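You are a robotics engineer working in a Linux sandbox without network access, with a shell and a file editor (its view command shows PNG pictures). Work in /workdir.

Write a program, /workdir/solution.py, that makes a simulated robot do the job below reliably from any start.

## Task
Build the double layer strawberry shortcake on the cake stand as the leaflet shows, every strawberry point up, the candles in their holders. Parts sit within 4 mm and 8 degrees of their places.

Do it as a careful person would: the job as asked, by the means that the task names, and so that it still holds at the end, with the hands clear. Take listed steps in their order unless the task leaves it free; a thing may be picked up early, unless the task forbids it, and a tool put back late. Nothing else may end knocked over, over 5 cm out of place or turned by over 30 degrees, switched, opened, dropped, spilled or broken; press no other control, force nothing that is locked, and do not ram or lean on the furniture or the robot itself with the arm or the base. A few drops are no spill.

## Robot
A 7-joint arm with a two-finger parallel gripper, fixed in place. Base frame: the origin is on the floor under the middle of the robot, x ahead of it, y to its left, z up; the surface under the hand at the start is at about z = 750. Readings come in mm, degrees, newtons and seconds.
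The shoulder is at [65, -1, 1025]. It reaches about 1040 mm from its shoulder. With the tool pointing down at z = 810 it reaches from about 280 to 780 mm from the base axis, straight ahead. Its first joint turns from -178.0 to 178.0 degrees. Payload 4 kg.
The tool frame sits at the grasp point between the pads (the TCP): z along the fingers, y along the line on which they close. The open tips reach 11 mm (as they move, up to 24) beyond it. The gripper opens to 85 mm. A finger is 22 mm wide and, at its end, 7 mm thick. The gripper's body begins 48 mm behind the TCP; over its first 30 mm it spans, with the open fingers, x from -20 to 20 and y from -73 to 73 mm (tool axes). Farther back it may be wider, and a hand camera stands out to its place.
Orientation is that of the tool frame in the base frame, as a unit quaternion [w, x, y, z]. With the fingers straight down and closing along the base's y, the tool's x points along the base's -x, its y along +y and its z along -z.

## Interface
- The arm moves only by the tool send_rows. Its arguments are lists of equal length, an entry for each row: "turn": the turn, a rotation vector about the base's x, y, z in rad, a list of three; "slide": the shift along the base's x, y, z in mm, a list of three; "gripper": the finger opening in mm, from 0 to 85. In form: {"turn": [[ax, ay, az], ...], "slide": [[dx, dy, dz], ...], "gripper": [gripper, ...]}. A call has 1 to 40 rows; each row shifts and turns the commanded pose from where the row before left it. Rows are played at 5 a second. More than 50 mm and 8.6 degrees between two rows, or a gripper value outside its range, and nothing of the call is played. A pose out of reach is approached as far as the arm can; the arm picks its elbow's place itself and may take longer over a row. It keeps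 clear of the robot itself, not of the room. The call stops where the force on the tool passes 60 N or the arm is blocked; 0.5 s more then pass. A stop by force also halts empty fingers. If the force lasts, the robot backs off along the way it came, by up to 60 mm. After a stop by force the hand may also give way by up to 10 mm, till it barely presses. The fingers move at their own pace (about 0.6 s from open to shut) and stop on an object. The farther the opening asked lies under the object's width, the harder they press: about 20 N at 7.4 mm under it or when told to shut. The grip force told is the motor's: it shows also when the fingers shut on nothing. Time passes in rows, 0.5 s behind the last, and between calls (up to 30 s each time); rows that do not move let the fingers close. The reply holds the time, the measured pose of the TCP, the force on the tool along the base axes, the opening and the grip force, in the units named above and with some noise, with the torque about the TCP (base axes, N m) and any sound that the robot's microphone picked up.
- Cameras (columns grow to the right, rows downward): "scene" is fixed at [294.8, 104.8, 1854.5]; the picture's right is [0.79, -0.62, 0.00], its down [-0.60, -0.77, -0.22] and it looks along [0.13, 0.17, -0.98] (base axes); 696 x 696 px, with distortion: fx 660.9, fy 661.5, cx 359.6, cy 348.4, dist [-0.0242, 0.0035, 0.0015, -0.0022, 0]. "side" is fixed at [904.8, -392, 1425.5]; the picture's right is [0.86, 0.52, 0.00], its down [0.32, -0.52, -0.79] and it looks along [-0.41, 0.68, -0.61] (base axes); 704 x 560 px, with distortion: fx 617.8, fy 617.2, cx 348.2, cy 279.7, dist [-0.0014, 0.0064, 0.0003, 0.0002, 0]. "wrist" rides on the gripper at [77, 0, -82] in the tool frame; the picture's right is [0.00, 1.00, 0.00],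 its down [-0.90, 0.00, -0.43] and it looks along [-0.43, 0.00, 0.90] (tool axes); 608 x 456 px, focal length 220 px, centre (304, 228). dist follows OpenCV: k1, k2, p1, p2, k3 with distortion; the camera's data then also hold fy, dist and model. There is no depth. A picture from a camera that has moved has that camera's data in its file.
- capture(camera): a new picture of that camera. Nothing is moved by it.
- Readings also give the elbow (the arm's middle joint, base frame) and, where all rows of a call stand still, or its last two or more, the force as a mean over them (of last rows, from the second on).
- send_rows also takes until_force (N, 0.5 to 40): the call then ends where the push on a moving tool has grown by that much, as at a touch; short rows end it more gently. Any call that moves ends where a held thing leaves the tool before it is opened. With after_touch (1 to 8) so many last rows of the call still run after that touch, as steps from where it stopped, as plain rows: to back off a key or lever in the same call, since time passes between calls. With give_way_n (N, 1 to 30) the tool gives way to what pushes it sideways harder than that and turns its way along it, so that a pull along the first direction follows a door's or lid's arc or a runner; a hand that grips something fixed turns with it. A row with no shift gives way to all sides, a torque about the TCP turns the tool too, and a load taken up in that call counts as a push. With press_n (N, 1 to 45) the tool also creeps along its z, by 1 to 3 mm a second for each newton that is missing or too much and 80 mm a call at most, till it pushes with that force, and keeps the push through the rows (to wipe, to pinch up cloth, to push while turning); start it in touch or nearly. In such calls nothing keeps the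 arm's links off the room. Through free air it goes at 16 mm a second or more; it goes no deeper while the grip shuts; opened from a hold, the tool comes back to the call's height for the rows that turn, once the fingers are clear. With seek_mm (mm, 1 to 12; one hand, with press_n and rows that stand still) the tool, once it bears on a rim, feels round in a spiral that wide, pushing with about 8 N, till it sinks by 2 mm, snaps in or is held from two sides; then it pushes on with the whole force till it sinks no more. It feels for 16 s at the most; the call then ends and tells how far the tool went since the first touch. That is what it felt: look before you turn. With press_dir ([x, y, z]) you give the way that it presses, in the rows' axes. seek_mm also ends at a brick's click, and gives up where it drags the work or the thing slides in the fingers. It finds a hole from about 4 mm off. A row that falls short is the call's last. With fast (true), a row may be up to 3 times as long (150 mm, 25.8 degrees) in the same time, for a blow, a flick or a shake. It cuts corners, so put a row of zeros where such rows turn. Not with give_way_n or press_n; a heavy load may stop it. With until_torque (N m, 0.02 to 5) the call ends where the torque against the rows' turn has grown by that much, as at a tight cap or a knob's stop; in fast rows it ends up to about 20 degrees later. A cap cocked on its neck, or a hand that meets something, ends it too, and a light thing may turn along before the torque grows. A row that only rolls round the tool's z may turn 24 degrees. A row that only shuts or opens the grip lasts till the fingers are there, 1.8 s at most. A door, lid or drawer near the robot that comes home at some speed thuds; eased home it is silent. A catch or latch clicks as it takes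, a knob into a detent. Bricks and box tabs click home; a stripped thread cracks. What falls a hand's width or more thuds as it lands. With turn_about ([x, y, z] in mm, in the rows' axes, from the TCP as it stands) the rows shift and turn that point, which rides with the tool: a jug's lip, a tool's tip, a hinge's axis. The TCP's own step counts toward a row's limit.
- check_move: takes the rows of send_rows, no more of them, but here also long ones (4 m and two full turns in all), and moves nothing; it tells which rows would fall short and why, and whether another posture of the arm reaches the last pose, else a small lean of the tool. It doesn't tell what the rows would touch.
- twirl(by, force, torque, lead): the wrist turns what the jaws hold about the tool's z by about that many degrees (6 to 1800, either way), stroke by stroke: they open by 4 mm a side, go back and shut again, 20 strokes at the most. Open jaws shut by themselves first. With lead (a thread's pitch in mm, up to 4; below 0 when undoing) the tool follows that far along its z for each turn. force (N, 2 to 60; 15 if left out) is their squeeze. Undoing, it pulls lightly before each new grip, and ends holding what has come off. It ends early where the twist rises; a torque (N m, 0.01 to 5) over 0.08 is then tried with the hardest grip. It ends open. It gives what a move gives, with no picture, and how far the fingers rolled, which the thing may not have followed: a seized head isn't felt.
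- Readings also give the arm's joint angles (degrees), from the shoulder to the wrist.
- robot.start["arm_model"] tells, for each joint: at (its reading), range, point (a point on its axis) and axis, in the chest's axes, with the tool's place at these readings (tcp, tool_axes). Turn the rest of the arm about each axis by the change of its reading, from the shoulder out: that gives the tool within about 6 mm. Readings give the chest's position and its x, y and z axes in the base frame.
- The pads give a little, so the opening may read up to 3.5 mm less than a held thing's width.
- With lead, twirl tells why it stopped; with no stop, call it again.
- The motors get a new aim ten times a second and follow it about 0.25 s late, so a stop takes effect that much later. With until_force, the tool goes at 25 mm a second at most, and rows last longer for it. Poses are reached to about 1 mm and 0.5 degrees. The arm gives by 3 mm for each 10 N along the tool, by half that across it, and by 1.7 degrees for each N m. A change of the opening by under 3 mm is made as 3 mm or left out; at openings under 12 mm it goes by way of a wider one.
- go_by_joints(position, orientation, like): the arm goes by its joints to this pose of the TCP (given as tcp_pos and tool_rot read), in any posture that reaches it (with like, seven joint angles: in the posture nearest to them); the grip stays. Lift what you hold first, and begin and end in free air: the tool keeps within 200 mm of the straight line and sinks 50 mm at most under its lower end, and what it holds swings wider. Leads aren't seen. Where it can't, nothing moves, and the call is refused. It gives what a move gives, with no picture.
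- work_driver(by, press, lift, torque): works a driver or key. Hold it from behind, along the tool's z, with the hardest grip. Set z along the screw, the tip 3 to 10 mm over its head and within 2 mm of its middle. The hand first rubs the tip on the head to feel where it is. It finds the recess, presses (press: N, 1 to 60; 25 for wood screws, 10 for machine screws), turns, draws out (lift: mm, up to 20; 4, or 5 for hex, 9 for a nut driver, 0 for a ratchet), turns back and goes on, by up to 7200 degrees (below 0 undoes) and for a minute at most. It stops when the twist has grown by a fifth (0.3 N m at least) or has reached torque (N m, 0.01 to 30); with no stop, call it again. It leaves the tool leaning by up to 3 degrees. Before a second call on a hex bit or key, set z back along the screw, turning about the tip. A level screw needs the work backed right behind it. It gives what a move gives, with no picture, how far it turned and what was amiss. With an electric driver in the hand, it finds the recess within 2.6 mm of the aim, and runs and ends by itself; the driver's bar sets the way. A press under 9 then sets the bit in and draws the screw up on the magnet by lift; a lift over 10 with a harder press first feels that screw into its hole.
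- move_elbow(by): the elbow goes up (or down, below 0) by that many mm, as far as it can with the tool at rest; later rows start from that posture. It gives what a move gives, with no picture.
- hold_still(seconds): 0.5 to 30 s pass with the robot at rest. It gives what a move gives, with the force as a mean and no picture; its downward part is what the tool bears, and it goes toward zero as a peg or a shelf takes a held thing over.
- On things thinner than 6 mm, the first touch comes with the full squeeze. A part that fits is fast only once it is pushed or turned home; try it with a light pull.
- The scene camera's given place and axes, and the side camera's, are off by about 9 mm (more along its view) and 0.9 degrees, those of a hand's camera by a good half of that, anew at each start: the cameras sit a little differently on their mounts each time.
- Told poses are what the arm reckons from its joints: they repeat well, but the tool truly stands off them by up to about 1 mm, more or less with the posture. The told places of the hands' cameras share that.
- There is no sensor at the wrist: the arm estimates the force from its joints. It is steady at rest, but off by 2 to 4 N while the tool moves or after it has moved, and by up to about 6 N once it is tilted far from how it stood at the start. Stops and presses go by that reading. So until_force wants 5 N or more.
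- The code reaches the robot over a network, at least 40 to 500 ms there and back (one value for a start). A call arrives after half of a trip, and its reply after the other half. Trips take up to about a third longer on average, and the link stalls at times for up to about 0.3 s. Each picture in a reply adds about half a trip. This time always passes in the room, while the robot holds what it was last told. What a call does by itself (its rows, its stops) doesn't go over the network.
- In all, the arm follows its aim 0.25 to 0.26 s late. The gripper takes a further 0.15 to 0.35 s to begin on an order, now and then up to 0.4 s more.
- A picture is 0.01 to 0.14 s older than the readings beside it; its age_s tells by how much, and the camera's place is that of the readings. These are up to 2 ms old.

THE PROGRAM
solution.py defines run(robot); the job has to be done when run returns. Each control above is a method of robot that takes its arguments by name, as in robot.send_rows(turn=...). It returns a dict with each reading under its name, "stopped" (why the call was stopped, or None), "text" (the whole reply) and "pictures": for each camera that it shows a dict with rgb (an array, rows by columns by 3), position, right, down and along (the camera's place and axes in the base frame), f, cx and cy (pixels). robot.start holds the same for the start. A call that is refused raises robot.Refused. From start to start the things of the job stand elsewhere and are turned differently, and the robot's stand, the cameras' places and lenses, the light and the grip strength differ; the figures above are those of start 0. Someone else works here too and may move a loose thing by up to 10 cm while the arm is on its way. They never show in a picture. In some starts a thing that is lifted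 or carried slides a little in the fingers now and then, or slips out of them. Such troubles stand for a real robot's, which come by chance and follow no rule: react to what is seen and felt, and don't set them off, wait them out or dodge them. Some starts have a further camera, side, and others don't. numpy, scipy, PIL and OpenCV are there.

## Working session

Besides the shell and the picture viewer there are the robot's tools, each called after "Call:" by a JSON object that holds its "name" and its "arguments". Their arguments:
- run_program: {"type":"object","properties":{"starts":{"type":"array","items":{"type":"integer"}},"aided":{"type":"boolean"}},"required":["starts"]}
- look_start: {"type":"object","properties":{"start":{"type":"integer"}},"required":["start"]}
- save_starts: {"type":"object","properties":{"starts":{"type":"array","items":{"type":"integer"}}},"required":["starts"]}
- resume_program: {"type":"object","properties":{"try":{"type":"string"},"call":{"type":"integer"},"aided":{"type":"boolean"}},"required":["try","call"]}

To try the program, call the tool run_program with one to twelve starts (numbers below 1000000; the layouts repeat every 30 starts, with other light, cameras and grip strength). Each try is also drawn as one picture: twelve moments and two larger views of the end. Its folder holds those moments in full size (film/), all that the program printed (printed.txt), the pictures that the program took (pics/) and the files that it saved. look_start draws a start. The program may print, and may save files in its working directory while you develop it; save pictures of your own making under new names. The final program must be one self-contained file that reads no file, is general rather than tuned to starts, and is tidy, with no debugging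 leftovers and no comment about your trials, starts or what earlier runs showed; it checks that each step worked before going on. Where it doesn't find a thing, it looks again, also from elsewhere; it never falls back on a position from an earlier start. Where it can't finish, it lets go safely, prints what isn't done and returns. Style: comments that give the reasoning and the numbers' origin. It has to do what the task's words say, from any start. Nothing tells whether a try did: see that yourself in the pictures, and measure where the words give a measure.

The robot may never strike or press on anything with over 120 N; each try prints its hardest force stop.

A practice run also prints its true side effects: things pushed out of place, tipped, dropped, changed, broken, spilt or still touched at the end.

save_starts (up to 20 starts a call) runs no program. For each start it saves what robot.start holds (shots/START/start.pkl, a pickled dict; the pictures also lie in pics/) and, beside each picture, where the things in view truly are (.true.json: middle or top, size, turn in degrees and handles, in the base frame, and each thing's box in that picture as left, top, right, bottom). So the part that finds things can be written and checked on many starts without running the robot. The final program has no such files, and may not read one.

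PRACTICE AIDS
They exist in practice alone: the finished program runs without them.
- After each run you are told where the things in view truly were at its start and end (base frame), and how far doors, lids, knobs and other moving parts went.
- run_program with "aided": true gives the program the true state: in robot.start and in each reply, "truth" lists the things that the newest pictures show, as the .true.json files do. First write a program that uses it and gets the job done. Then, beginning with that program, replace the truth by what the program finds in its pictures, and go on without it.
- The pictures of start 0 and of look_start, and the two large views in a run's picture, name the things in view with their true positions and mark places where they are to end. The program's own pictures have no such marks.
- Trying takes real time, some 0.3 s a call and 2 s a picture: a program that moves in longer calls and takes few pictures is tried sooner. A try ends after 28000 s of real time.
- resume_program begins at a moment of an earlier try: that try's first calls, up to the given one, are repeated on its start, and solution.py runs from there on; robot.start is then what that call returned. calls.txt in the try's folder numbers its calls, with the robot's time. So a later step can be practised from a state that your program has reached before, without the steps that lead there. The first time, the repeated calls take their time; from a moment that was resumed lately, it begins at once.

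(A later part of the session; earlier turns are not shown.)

```bash
cd /workdir && cat src/p3_vision.py
```

```text
class View:
    """A picture and its camera. `mount` corrects the told camera pose, in the camera's axes."""

    def __init__(self, picture, mount=np.zeros(6)):
        axes = np.column_stack([picture['right'], picture['down'], picture['along']])
        self.told = Pose(np.array(picture['position'], float), Rotation.from_matrix(axes).as_matrix())
        self.camera = varied(self.told, mount)
        self.focal = np.array([picture['f'], picture.get('fy', picture['f'])])
        # The told centre counts from the corner of the first pixel, arrays from its middle.
        self.centre = np.array([picture['cx'], picture['cy']]) - .5
        self.rgb = cv2.GaussianBlur(picture['rgb'].astype(np.float32), (0, 0), .7)
        # Ratios of colours are differences of logarithms; the offset calms the grain in the dark.
        self.log = np.log(self.rgb + 10)

    def project(self, points, camera=None):
        camera = self.camera if camera is None else camera
        local = (points - camera.pos) @ camera.rot
        return local[..., :2] / np.maximum(local[..., 2:], 1.) * self.focal + self.centre

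    def ray(self, pixel):
        return self.camera.rot @ np.append((pixel - self.centre) / self.focal, 1.)

    def on_level(self, pixel, z):
        ray = self.ray(pixel)
        return self.camera.pos + ray * (z - self.camera.pos[2]) / ray[2]

    def shows(self, pixels, margin=2):
        size = np.array(self.rgb.shape[1::-1])
        return np.all((pixels >= margin) & (pixels < size - 1 - margin), axis=-1)


def sample(image, pixels):
    """The image's values at an array (rows, columns, 2) of pixels."""
    return cv2.remap(image, pixels.astype(np.float32), None, cv2.INTER_LINEAR, borderMode=cv2.BORDER_REPLICATE)


def outline(view, part, pose):
    """Evenly spread points on a part's outline, in the body's frame, and their outward normals in the picture."""
    pixels = view.project(placed(pose, part.cloud))
    corner = cv2.convexHull(pixels.astype(np.float32), returnPoints=False).ravel()
    corner = np.append(corner, corner[0])
    sides = np.diff(pixels[corner], axis=0)
    length = np.linalg.norm(sides, axis=1) + 1e-9
    ends = np.cumsum(length)
    along = np.linspace(0, ends[-1], int(np.clip(ends[-1] / 2.5, 20, 160)), endpoint=False)
    k = np.searchsorted(ends, along)
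    rest = ((ends[k] - along) / length[k])[:, None]
    points = part.cloud[corner[k]] * rest + part.cloud[corner[k + 1]] * (1 - rest)
    return points, sides[k, ::-1] * [1, -1] / length[k, None]


Edges = namedtuple('Edges', 'view points normals pixels weights')


def find_edges(view, shape, pose, reach):
    """For each point of the outline, the strongest step of colour within `reach` pixels across it."""
    offsets = np.arange(-reach - 1, reach + 1.01, .5)
    middles = offsets[1:-1]
    found = []
    for part in shape:
        points, normals = outline(view, part, pose)
        pixels = view.project(placed(pose, points))
        profile = sample(view.rgb, pixels[:, None] + normals[:, None] * offsets[:, None])
        step = profile[:, :-2] - profile[:, 2:]
        step = np.linalg.norm(step, axis=2) if part.contrast is None else np.maximum(step @ part.contrast, 1e-6)
        best = middles[np.argmax(step * np.exp(-.5 * (middles / reach) ** 2), axis=1)]
        step = step * (abs(middles - best[:, None]) <= 1.5)
        height = step.max(axis=1)
        crest = np.maximum(step - .5 * height[:, None], 0) + 1e-9
        # Faint steps count less; 3 grey levels a pixel is about the cameras' grain.
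        weights = np.minimum(height / max(np.median(height), 3.), 1.) * view.shows(pixels)
        found.append((points, normals, pixels + normals * (crest @ middles / crest.sum(axis=1))[:, None], weights))
    return Edges(view, *map(np.concatenate, zip(*found)))


def edge_gaps(edges, pose, camera=None):
    """How many pixels each found edge lies inside the body's outline."""
    return ((edges.view.project(placed(pose, edges.points), camera) - edges.pixels) * edges.normals).sum(axis=1)


def fit(views, shape, pose, free, reaches=(6, 3, 2)):
    """Moves a shape's outline onto the edges in the pictures. `free` lists the entries of `varied`
    that may change. Returns the pose and the share of the outline that then lies on an edge."""
    basis = np.eye(6)[list(free)]
    for reach in reaches:
        found = [find_edges(view, shape, pose, reach) for view in views]
        weights = np.concatenate([edges.weights for edges in found])

        def gaps(x):
            return np.concatenate([edge_gaps(edges, varied(pose, x @ basis)) for edges in found])

        # The faint pull toward no change keeps a freedom that the pictures do not show at rest.
        x = least_squares(lambda x: np.append(weights * gaps(x), .02 * x), np.zeros(len(basis)),
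                          loss='cauchy', f_scale=reach / 4, max_nfev=15).x
        share = np.mean(weights * (abs(gaps(x)) < 1))
        pose = varied(pose, x @ basis)
    return pose, share


def blobs(mask, least):
    """The pixels of each patch of the mask that has at least so many."""
    labels, _ = ndimage.label(ndimage.binary_fill_holes(mask))
    found = []
    for k, box in enumerate(ndimage.find_objects(labels)):
        rows, columns = np.nonzero(labels[box] == k + 1)
        if len(rows) >= least:
            found.append(np.column_stack([columns + box[1].start, rows + box[0].start]))
    return found


def find_discs(view, mix, z, radius, around, span):
    """Level discs whose `mix` of log colours is higher than that of their surroundings, the clearest
    first, as (contrast, centre). The contrast must hold three quarters of the way round, which
    the corners of the leaflet and the links of the arm do not manage."""
    cell = 4
    steps = np.arange(-span - radius, span + radius, cell)
    grid = np.dstack([*np.meshgrid(steps + around[0], steps + around[1]), np.full((len(steps),) * 2, z)])
    pixels = view.project(grid)
    plan = ndimage.gaussian_filter(sample(view.log @ np.float32(mix), pixels), 1.)

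    def beside(angle, distance):
        return np.roll(plan, -np.round(flat(angle, distance / cell)[1::-1]).astype(int), axis=(0, 1))

    falls = [beside(a, radius - 12) - beside(a, radius + 12) for a in range(0, 360, 15)]
    score = np.quantile(falls, .25, axis=0) + .1 * np.mean(falls, axis=0)
    score *= view.shows(pixels) & (np.linalg.norm(grid[..., :2] - around[:2], axis=2) < span)
    peaks = (score == ndimage.maximum_filter(score, int(2 * radius / cell))) & (score > .1)
    return sorted(zip(score[peaks], grid[peaks]), key=lambda disc: -disc[0])


def fit_layer(view, shape, guess, period):
    """Fits a level layer that is within 2 cm of the guess and turned any way. `period` is the
    turn after which it looks the same."""
    slopes = np.dstack([cv2.Sobel(view.log, -1, *order) for order in ((1, 0), (0, 1))])
    strength = ndimage.gaussian_filter(np.sqrt(np.linalg.norm(slopes, axis=2)), 1.)
    strength -= ndimage.gaussian_filter(strength, 5.)
    steps = np.arange(-21, 22, 3.)
    shifts = np.array([[x, y, 0] for x in steps for y in steps])
    trials = []
    for turn in np.arange(-period / 2, period / 2, 2.5):
        pose = standing(guess.pos, yaw_of(guess) + turn)
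        points = placed(pose, np.concatenate([outline(view, part, pose)[0] for part in shape]))
        scores = sample(strength, view.project(points + shifts[:, None])).mean(axis=1)
        trials.append((scores.max(), shifted(pose, shifts[scores.argmax()])))
    return fit([view], shape, max(trials, key=lambda trial: trial[0])[1], (0, 1, 2, 5), (4, 3, 2))


def pinkness(view):
    """log(R B / G G): about 0 for wood, cream and steel, 0.5 to 0.9 for the candles, over 1 for the
    berries and under -0.6 for the holders. The median takes out the camera's colour cast."""
    pink = view.log @ np.float32([1, -2, 1])
    return pink - np.median(pink)


def red_mask(view):
    """Berries are the only things both pinker than a candle and twice as red as blue."""
    red = (pinkness(view) > .6) & (view.log[..., 0] - view.log[..., 2] > .75)
    return ndimage.binary_opening(ndimage.binary_fill_holes(red), iterations=2)


def pink_mask(view):
    pink = (pinkness(view) > .35) & (view.log[..., 0] - view.log[..., 2] < .9) & (view.rgb[..., 0] > 60)
    return pink & ~ndimage.binary_dilation(red_mask(view), iterations=4)


def covered(view, shape, spots):
    """The pixels of things that stand at these spots, with a margin of three."""
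    mask = np.zeros(view.rgb.shape[:2], np.uint8)
    for spot in spots:
        pixels = view.project(spot + shape[0].cloud)
        if view.shows(pixels).any():
            cv2.fillConvexPoly(mask, cv2.convexHull(np.clip(pixels, -2000, 2000).round().astype(np.int32)), 1)
    return ndimage.binary_dilation(mask, iterations=3)


def crossing(views, patches):
    """The point that is nearest to the rays through the middles of the patches."""
    rays = [view.ray(patch.mean(axis=0)) for view, patch in zip(views, patches)]
    across = [np.eye(3) - np.outer(ray, ray) / (ray @ ray) for ray in rays]
    return np.linalg.solve(sum(across), sum(a @ view.camera.pos for a, view in zip(across, views)))


def fit_stray_berry(views, patches):
    """Tries the berry standing, lying in eight directions and upside down, and keeps the best fit."""
    middle = crossing(views, patches)
    axes = [UP, -UP] + [flat(azimuth) for azimuth in range(0, 360, 45)]
    return max((fit(views, BERRY, pointed(middle - 13 * axis, axis), range(5), (5, 3, 2, 2)) for axis in axes),
               key=lambda fitted: fitted[1])


def fit_stray_candle(views, patches):
    """The candle lies in the plane through each camera and the long axis of its patch. Its ends are
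    shaped alike, so the wick has to tell which is the top."""
    planes = []
    for view, patch in zip(views, patches):
        middle = patch.mean(axis=0)
        _, spread, axes = np.linalg.svd(patch - middle, full_matrices=False)
        planes.append(np.cross(view.ray(middle), view.ray(middle + axes[0] * (spread[0] - spread[1]))))
    axis = np.linalg.svd(planes)[2][-1]
    middle = crossing(views, patches)
    # Where an end is hidden, the middle of the patch is not that of the candle.
    pose, share = max((fit(views, CANDLE, pointed(middle - half * axis, axis), range(5)) for half in (34, 24, 44)),
                      key=lambda fitted: fitted[1])

    def wick(candle):   # how much the line 2 to 6 mm beyond the top differs from both its sides
        total = 0.
        for view in views:
            pixels = view.project(placed(candle, np.outer(np.linspace(70.5, 74.5, 9), UP)))
            along = pixels[-1] - pixels[0]
            across = 2.5 * along[::-1] * [1, -1] / (np.linalg.norm(along) + 1e-9)
            left, line, right = sample(view.log, np.array([pixels - across, pixels, pixels + across])).mean(axis=2)
            total += np.sqrt(np.maximum((line - left) * (line - right), 0)).mean()
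        return total

    return max(pose, pointed(placed(pose, 68.5 * UP), -pose.rot[:, 2]), key=wick), share


# `area` is the least that counts as such a thing in a picture, in square mm: a third of a berry,
# and a fifth of a candle. `radius` is the height of its middle when it lies.
Kind = namedtuple('Kind', 'name shape mask area radius fit')
BERRIES = Kind('berry', BERRY, red_mask, 210., 13., fit_stray_berry)
CANDLES = Kind('candle', CANDLE, pink_mask, 100., 4., fit_stray_candle)


def calibrate(views, board):
    """Finds how the hand camera sits on its mount, and the board's height, from standing berries
    that were seen from many sides. Returns both and the berries' places."""
    spots, sightings = [], []
    for view in views:
        for patch in blobs(red_mask(view), 50):
            spot = at(view.on_level(patch.mean(axis=0), board + 13), board)
            pose, share = fit([view], BERRY, standing(spot), (0, 1, 2), (4, 2))
            if share > .7 and view.shows(patch, 4).all() and abs(pose.pos[2] - board) < 40:
                # The berries stand 7 cm apart, and the uncorrected camera errs by less than 3 cm.
                if all(apart(spot, other) > 30 for other in spots):
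                    spots.append(spot)
                k = np.argmin([apart(spot, other) for other in spots])
                sightings.append((k, find_edges(view, BERRY, pose, 2)))
    if len(sightings) < 2 * len(spots) or len(spots) < 6:
        return None

    def gaps(x):
        return np.concatenate([edges.weights * edge_gaps(edges, standing(at(x[7 + 2 * k:], x[6])),
                                                         varied(edges.view.told, x[:6])) for k, edges in sightings])

    x = np.r_[np.zeros(6), board, np.array(spots)[:, :2].ravel()]
    for loss in ('soft_l1', 'cauchy'):   # the second one lets go of a berry that was moved meanwhile
        x = least_squares(gaps, x, loss=loss, f_scale=.5, x_scale='jac', max_nfev=40).x
    if np.median(abs(gaps(x))) > .5:
        return None
    return x[:6], x[6], [at(spot, x[6]) for spot in x[7:].reshape(-1, 2)]
```

```bash
cd /workdir && cat src/p4_hand.py src/p5_bench.py
```

```text
# ---------------------------------------------------------------------------------------------
# The arm
# ---------------------------------------------------------------------------------------------

CAMERA = np.array([77., 0., -82.])   # the hand camera, in the tool frame
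TIP = 24.                            # nearly shut fingers reach so far beyond the TCP


class Trouble(Exception):
    """A step did not work."""


class Dropped(Trouble):
    """What was held has left the fingers."""


def pointing(azimuth, lean=0.):
    """Tool axes with the fingers down and the camera toward `azimuth`; `lean` swings the tips that way."""
    return spin(flat(azimuth - 90), lean) @ np.column_stack([flat(azimuth), flat(azimuth - 90), -UP])


def facing(azimuth, point, period=180.):
    """Of the azimuths that are a period apart, the one that points most nearly away from the robot."""
    return azimuth_of(point) + wrap(azimuth - azimuth_of(point), period)


def camera_at(point, azimuth, lean):
    """The tool pose that puts the hand camera at this point."""
    rot = pointing(azimuth, lean)
    return Pose(point - rot @ CAMERA, rot)


def backed(pose, by):
    """The tool pose, drawn back along its fingers."""
    return shifted(pose, -by * pose.rot[:, 2])


def twist_of(pose):
    """How far the last joint is turned from facing outward. It ends at half a turn."""
    return wrap(azimuth_of(pose.rot[:, 1]) + 90 - azimuth_of(pose.pos))


def hand_points(opening):
    """Points on the outside of the hand, in the tool frame: the pads, the knuckles, the body with
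    the wrist behind it, and the camera. The task gives the first three; the rest is generous."""
    half = opening / 2
    pads = [(x, side * y, z) for x in (-11, -4, 4, 11) for y in (half, half + 7) for z in (TIP, 12, 0, -12) for side in (1, -1)]
    knuckles = [(x, side * (half + y), z) for x in (-18, -6, 6, 18) for y, z in ((18, -16), (31, -30), (31, -48), (15, -48), (0, -48))
                for side in (1, -1)]
    body = [flat(a, 46) - depth * UP for a in range(0, 360, 20) for depth in range(78, 260, 20)]
    camera = [CAMERA + (x, y, z) for x in (-20, 0, 20) for y in (-30, -15, 0, 15, 30) for z in (-25, 10)]
    return np.vstack([pads, knuckles, body, camera])


def ease(rows):
    """The share of a move that is done after each row, starting and ending gently."""
    return (1 - np.cos(np.linspace(0, np.pi, rows + 1)[1:])) / 2


def line(start, end, speed=170.):
    """A pose for each row of a straight move; at most 34 mm and 7.6 degrees a row, under the robot's limits."""
    turn = np.degrees(Rotation.from_matrix(end.rot @ start.rot.T).magnitude())
    seconds = max(np.linalg.norm(end.pos - start.pos) / speed, turn / 38) * np.pi / 2
    return [between(start, end, share) for share in ease(int(5 * seconds) + 1)]


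class Hand:
    def __init__(self, robot):
        self.robot = robot
        self.readings = robot.start
        self.opening = 85.       # the order that goes with every row
        self.confirm = None      # while a thing is held: a function that tells whether it still is

    @property
    def pose(self):
        w, x, y, z = self.readings['tool_rot']
        return Pose(np.array(self.readings['tcp_pos'], float), Rotation.from_quat([x, y, z, w]).as_matrix())

    @property
    def width(self):
        return self.readings['width']

    @property
    def squeeze(self):
        return self.readings['grip_force']

    def holds(self):
        """Empty fingers read up to 0.2 N, or the motor's full force once they are shut."""
        return self.squeeze > .25 and self.width > 3

    def wait(self, seconds):
        self.readings = self.robot.hold_still(seconds=seconds)

    def grip(self, opening, rows=2):
        self.opening = float(opening)
        still = [[0., 0., 0.]] * rows
        self.readings = self.robot.send_rows(turn=still, slide=still, gripper=[self.opening] * rows)

    def release(self, opening):
        self.confirm = None
        self.grip(opening, 3)

    def follow(self, poses, **options):
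        """Plays the poses as rows. Returns False where a touch that was asked for ended them."""
        poses = list(poses) + [poses[-1]] * 2   # the arm follows a quarter of a second late
        end = poses[-1]
        while poses:
            steps = list(zip([self.pose] + poses, poses[:40]))
            self.readings = self.robot.send_rows(
                turn=[Rotation.from_matrix(b.rot @ a.rot.T).as_rotvec().tolist() for a, b in steps],
                slide=[(b.pos - a.pos).tolist() for a, b in steps], gripper=[self.opening] * len(steps), **options)
            done, stopped = len(steps), self.readings['stopped']
            if stopped and 'left the tool' in stopped:
                # A soft thing that settles in the grip sets this stop off too: then go on from the nearest row.
                self.wait(.5)
                done = 1 + np.argmin([np.linalg.norm(b.pos - self.pose.pos) + 100 * np.linalg.norm(b.rot - self.pose.rot)
                                      for _, b in steps])
            elif stopped and options:
                return False
            elif stopped:
                raise Trouble(f'the arm was stopped ({stopped})')
            if self.confirm and (stopped or not self.holds()) and not self.confirm():
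                self.confirm = None
                raise Dropped('what was held slipped out of the fingers')
            poses = poses[done:]
            if poses:   # where the arm is not at the last row that was played, it catches up first
                poses = line(self.pose, poses[0])[:-1] * (np.linalg.norm(poses[0].pos - self.pose.pos) > 48) + poses
        if np.linalg.norm(self.pose.pos - end.pos) > 10:
            raise Trouble('a place is out of reach')
        return True

    def move(self, pose, speed=170., **options):
        return self.follow(line(self.pose, pose, speed), **options)

    def rise(self, by, speed=100.):
        self.move(shifted(self.pose, by * UP), speed)

    def settle(self, pose):
        """A move ends up to 1 mm off, but the reading is good to 0.1 mm, so the rest can be made up."""
        for _ in range(3):
            if np.linalg.norm(self.pose.pos - pose.pos) < .3:
                break
            self.move(pose, 30.)

    def way_to(self, pose):
        """The rows of a straight move. A long turn goes by way of facing outward, as the last joint must."""
        start = self.pose
        if abs(twist_of(pose) - twist_of(start)) < 140:
            return line(start, pose)
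        middle = (start.pos + pose.pos) / 2
        middle = Pose(middle, pointing(azimuth_of(middle) + (twist_of(start) + twist_of(pose)) / 2))
        return line(start, middle) + line(middle, pose)

    def swing(self, pose):
        """Goes by the joints, into the elbow-up posture from which the whole board is in reach."""
        x, y, z, w = Rotation.from_matrix(pose.rot).as_quat()
        self.readings = self.robot.go_by_joints(position=pose.pos.tolist(), orientation=[w, x, y, z],
                                                like=[float(azimuth_of(pose.pos)), 20, 0, 90, 0, 70, 0])


# ---------------------------------------------------------------------------------------------
# Where things are, and how the hand gets about between them
# ---------------------------------------------------------------------------------------------

TABLE = 750.     # as the task gives it, roughly; only the first looks rest on it
LEAFLET = 165.   # its foot stands so far behind the middle of the stand, and it leans back by 30 degrees


class Bench:
    def __init__(self, robot):
        self.robot = robot
        self.hand = Hand(robot)
        self.mount = np.zeros(6)
        self.board = TABLE + 10
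        self.stand = self.bottom = self.top = None   # poses, as last seen
        self.tins = []           # the middles of their upper faces; the first one is soon free to put things on
        self.heading = 0.        # the direction of the row in which the kit is laid out
        self.behind = np.zeros(3)   # across that row, toward the leaflet
        self.headway = 110.      # whatever is not known yet stays under this height above the board
        self.loose = {'berry': [], 'candle': []}     # feet of those that stand ready to be taken
        self.fixed = {'berry': [], 'candle': []}     # feet of those that stand in view on the cake
        self.dismissed = []      # spots that held nothing when looked at closely
        self.strength = None     # the gripper's full force

    # ----- getting about -----

    def floors(self):
        """What things can rest on, as upright cylinders: the middle of the top, and the radius."""
        return ([(at(self.stand.pos, self.board + DISH_HEIGHT), STAND_RADIUS)] + [(tin, TIN_RADIUS) for tin in self.tins]
                + [(layer.pos, LAYER_RADIUS) for layer in (self.bottom, self.top)])

    def posts(self):
        """All that the hand could run into, in the same form."""
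        posts = self.floors() + [(at(self.stand.pos, self.board + RIM_HEIGHT), STAND_RADIUS), (self.bottom.pos + 25 * UP, 38.)]
        posts += [(placed(self.bottom, peak + height * UP), radius) for peak in PEAKS for height, radius in ((12, 15.5), (PEAK_HEIGHT, 13))]
        posts += [(placed(self.top, ring + 5.6 * UP), 20.6) for ring in RINGS]
        posts += [(placed(self.top, holder + HOLDER_HEIGHT * UP), 7.7) for holder in HOLDERS]
        posts += [(foot + 30 * UP, BERRY_WIDTH / 2) for foot in self.loose['berry'] + self.fixed['berry']]
        posts += [(foot + 77 * UP, 5.) for foot in self.loose['candle'] + self.fixed['candle']]
        if self.behind.any():   # the leaflet, as a flight of steps that are nearly straight
            posts += [(self.stand.pos + (LEAFLET + .57 * height + 3000) * self.behind + (height + 30) * UP, 3000.)
                      for height in range(0, 270, 30)]
        return posts

    def headroom(self, poses, points, margin, blankets=()):
        """For each tool pose, how far the points are above all that lies under them or within `margin` beside them."""
        tops, radii = map(np.array, zip(*self.posts(), *blankets))
        rooms = []
        for pose in poses:
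            world = placed(pose, points)
            under = np.linalg.norm(world[:, None, :2] - tops[:, :2], axis=2) < radii + margin
            rooms.append(np.min(world[:, 2] - np.where(under, tops[:, 2], self.board).max(axis=1)))
        return np.array(rooms)

    def travel(self, pose, opening=None, load=np.zeros((0, 3))):
        """Goes to the pose, or to as far above it as is clear by 12 mm. `load` are points of what is
        held, in the tool frame. The way stays low, so that a thing that slips out does not fall far."""
        hand = self.hand
        opening = opening or hand.opening
        way = [hand.pose] + hand.way_to(pose)
        blankets = [(self.stand.pos + self.headway * UP, 2000.), (self.bottom.pos + PEAK_HEIGHT * UP, LAYER_RADIUS),
                    (self.top.pos + HOLDER_HEIGHT * UP, LAYER_RADIUS)]
        rooms = self.headroom(way, np.vstack([hand_points(opening), hand_points(hand.opening), load]), 15., blankets)
        spots = np.array([row.pos for row in way])
        clear = spots[:, 2] - rooms + 12
        # It climbs at 45 degrees and is up 25 mm early, since the arm cuts corners.
        gone = np.append(0, np.cumsum(np.linalg.norm(np.diff(spots[:, :2], axis=0), axis=1)))
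        heights = np.max(clear - np.maximum(abs(gone[:, None] - gone) - 25, 0), axis=1)
        way = [Pose(at(row.pos, max(row.pos[2], height)), row.rot) for row, height in zip(way, heights)]
        if way[0].pos[2] > hand.pose.pos[2] + 3:
            way[:1] = line(hand.pose, way[0], 120.)
        hand.opening = opening
        hand.follow(way)

    # ----- looking -----

    def look(self):
        return View(self.robot.capture(camera='wrist')['pictures']['wrist'], self.mount)

    def look_down(self, point, height=205., lean=10.):
        """From 205 mm up a layer fills the part of the picture that the open fingers leave free."""
        self.travel(camera_at(point + height * UP, azimuth_of(point), lean), 85.)
        return self.look()

    def lookouts(self):
        """Views from high above that together cover the board and all sides of the cake."""
        for along, behind in ((0, -110), (-250, -70), (250, -70), (-170, 100), (170, 100), (0, -220)):
            yield self.look_down(self.stand.pos + flat(self.heading, along) + behind * self.behind, 350., 14.)

    def stand_guesses(self):
        """Rough places of the stand: by the fixed cameras, and where the arm hides it, by the hand's."""
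        def discs(view):
            return [centre for contrast, centre in
                    find_discs(view, (-1, 0, 1), self.board + RIM_HEIGHT, STAND_RADIUS, np.zeros(3), 900) if contrast > .3]

        for picture in self.robot.start['pictures'].values():
            yield from discs(View(picture))[:1]
        for turn in (0, 45, -45, 90, -90):
            azimuth = azimuth_of(self.robot.start['tcp_pos']) + turn
            self.hand.swing(camera_at(flat(azimuth, 560) + (TABLE + 450) * UP, azimuth, 15))
            yield from discs(self.look())[:1]

    def overview(self):
        """Finds the stand and the two layers, roughly, from high above. Returns the picture."""
        for guess in self.stand_guesses():
            # From a little nearer than the stand, the berries in front of it are clear of the fingers.
            azimuth = azimuth_of(guess)
            self.hand.swing(camera_at(at(guess - flat(azimuth, 70), TABLE + 440), azimuth, 15))
            self.hand.wait(.5)
            view = self.look()
            for _, stand in find_discs(view, (-1, 0, 1), guess[2], STAND_RADIUS, guess, 150)[:1]:
                discs = find_discs(view, (0, 0, 1), self.board + TIN_HEIGHT + LAYER_THICKNESS, LAYER_RADIUS, guess, 450)
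                layers = [centre for _, centre in discs if apart(centre, stand) > 200][:2]
                if len(layers) == 2:
                    # Only the top layer has yellow holders near its middle.
                    around = np.array([[7 * UP + flat(a, r) for a in range(0, 360, 5)] for r in range(15, 45, 3)])
                    top, bottom = sorted(layers, key=lambda centre: sample(pinkness(view), view.project(centre + around)).min())
                    self.stand, self.bottom, self.top = standing(at(stand, self.board)), standing(bottom), standing(top)
                    return view
        raise Trouble('the stand and the two layers were not found')

    def calibrate_camera(self, overview):
        """The told camera pose is off by several mm, more than a ring or a holder forgives. The
        berries beside each layer serve as targets. Returns the pictures."""
        spots = [overview.on_level(patch.mean(axis=0), self.board + 13) for patch in blobs(red_mask(overview), 50)]
        # Those printed on the leaflet seem to lie far behind the stand.
        spots = [spot for spot in spots
                 if apart(spot, self.stand.pos) < 500 and apart(spot, np.zeros(2)) < apart(self.stand.pos, np.zeros(2)) + 100]
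        if not spots:
            raise Trouble('no berries were found')
        views = [overview]
        for layer, poses in ((self.bottom, ((0, 28), (-80, -12), (80, 20))), (self.top, ((80, -12), (0, 0), (-80, 20)))) * 2:
            group = np.mean(sorted(spots, key=lambda spot: apart(spot, layer.pos))[:7], axis=0)
            for twist, lean in poses:
                azimuth = azimuth_of(group) + twist
                self.travel(camera_at(group - 235 * pointing(azimuth, lean - 14)[:, 2], azimuth, lean))
                views.append(self.look())
            found = len(views) > 6 and calibrate(views, self.board)
            if found:
                self.mount, self.board, self.loose['berry'] = found
                for view in views:
                    view.camera = varied(view.told, self.mount)
                return views
        raise Trouble('the hand camera could not be calibrated')

    def find_stand(self):
        for height in (240., 240., 330.):
            view = self.look_down(at(self.stand.pos, self.board + RIM_HEIGHT), height)
            for _, centre in find_discs(view, (-1, 0, 1), self.board + RIM_HEIGHT, STAND_RADIUS, self.stand.pos, 150)[:1]:
                moved = apart(centre, self.stand.pos)
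                self.stand, share = fit([view], STAND, standing(at(centre, self.board)), (0, 1), (10, 4, 2))
                if share > .6 and moved < 30:
                    return
        raise Trouble('the stand was not found')

    def find_layer(self, shape, guess, period, levels):
        """The pose of a layer that lies level near the guess, at one of the given heights. Where it
        is not right there, looks round for it."""
        for height in (205., 205., 300., 205.):
            # At the edge of its reach the arm has to lean outward.
            view = self.look_down(guess.pos, height, 18. if apart(guess.pos, np.zeros(2)) > 720 else 10.)
            for z in sorted(levels, key=lambda z: abs(z - guess.pos[2])):
                pose, share = fit_layer(view, shape, Pose(at(guess.pos, z), guess.rot), period)
                if share > .4 and abs(pose.pos[2] - z) < 6 and apart(pose.pos, guess.pos) < 30:
                    return fit([view], shape, Pose(at(pose.pos, z), pose.rot), (0, 1, 5), (2,))[0]
            for _, centre in find_discs(view, (0, 0, 1), guess.pos[2], LAYER_RADIUS, guess.pos, 130)[:1]:
                guess = Pose(centre, guess.rot)
        raise Trouble('a sponge layer was not found lying level')

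    def survey(self):
        views = self.calibrate_camera(self.overview())
        on_tin = self.board + TIN_HEIGHT + LAYER_THICKNESS
        self.top = self.find_layer(TOP, standing(at(self.top.pos, on_tin)), 120, [on_tin])
        self.find_stand()
        self.bottom = self.find_layer(BOTTOM, standing(at(self.bottom.pos, on_tin)), 45, [on_tin])
        self.tins = [layer.pos - LAYER_THICKNESS * UP for layer in (self.bottom, self.top)]
        self.heading = azimuth_of(self.top.pos - self.bottom.pos)
        self.behind = flat(facing(self.heading + 90, self.stand.pos))
        self.find_candles(views)
        if len(self.loose['candle']) < len(HOLDERS):
            self.find_candles(self.lookouts())
        if len(self.loose['candle']) >= len(HOLDERS):
            self.headway = 30.   # now only a berry can turn up where none was
        # The berries beside the bottom layer go first: that frees the way to its tin.
        self.loose['berry'].sort(key=lambda spot: -apart(spot, self.top.pos))
        self.hand.grip(0, 4)
        self.strength = self.hand.squeeze

    # ----- things that are not where they should be -----

    def unknown(self, view, kind):
        """The patches of this kind's colour that no known thing accounts for."""
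        known = covered(view, kind.shape, self.loose[kind.name] + self.fixed[kind.name])
        return blobs(kind.mask(view) & ~known, 25)

    def on_bench(self, spot):
        return apart(spot, self.stand.pos) < 550 and (spot - self.stand.pos) @ self.behind < LEAFLET

    def find_candles(self, views):
        """Notes the candles that stand in their sockets."""
        foot = self.board + CANDLE_FOOT
        for view in views:
            for patch in self.unknown(view, CANDLES):
                # The middle of what shows of such a candle is 41 mm above its foot.
                candle, share = fit([view], CANDLE_TOP, standing(at(view.on_level(patch.mean(axis=0), foot + 41), foot)), (0, 1), (4, 2))
                if share > .7 and self.on_bench(candle.pos) and all(apart(candle.pos, other) > 20 for other in self.loose['candle']):
                    self.loose['candle'].append(candle.pos)
            if len(self.loose['candle']) >= len(HOLDERS):
                return

    def sightings(self, view, kind):
        """Where the unknown things of this kind lie that the picture shows."""
        spots = []
        for patch in self.unknown(view, kind):
            pixel = patch.mean(axis=0)
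            hits = [view.on_level(pixel, top[2] + kind.radius) for top, _ in self.floors()]
            hits = [hit for hit, (top, radius) in zip(hits, self.floors()) if apart(hit, top) < radius]
            spot = max(hits + [view.on_level(pixel, self.board + kind.radius)], key=lambda hit: hit[2])
            x, y, depth = (spot - view.camera.pos) @ view.camera.rot
            area = len(patch) * (depth / view.focal[0]) ** 2 * depth / np.linalg.norm([x, y, depth])
            if area > kind.area and self.on_bench(spot) and sum(apart(spot, other) < 25 for other in self.dismissed) < 2:
                spots.append(spot)
        return spots

    def inspect(self, kind, spot):
        """The pose of a thing that may lie any way, from views on three sides of it, or None."""
        for turn in (0, 60):
            azimuth = azimuth_of(spot) + turn
            views, patches = [], []
            for ahead, aside in ((-25, 110), (65, 0), (-25, -110)):
                self.travel(camera_at(spot + flat(azimuth, ahead) + flat(azimuth + 90, aside) + 160 * UP, azimuth, 5), 60.)
                view = self.look()
                misses = [(apart(view.on_level(patch.mean(axis=0), spot[2]), spot), patch) for patch in self.unknown(view, kind)]
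                near = [patch for miss, patch in misses if miss < 60]
                if near:
                    views.append(view)
                    patches.append(max(near, key=len))
            if len(views) > 1:
                pose, share = kind.fit(views, patches)
                if share > .5:
                    return pose
        self.dismissed.append(spot)
        return None

    def find_stray(self, kind):
        """Looks for a thing that fell or was moved: from here first, then from all round. Returns its pose, or None."""
        for view in itertools.chain([self.look()], self.lookouts()):
            for spot in self.sightings(view, kind):
                pose = self.inspect(kind, spot)
                if pose is not None:
                    return pose
        return None
```

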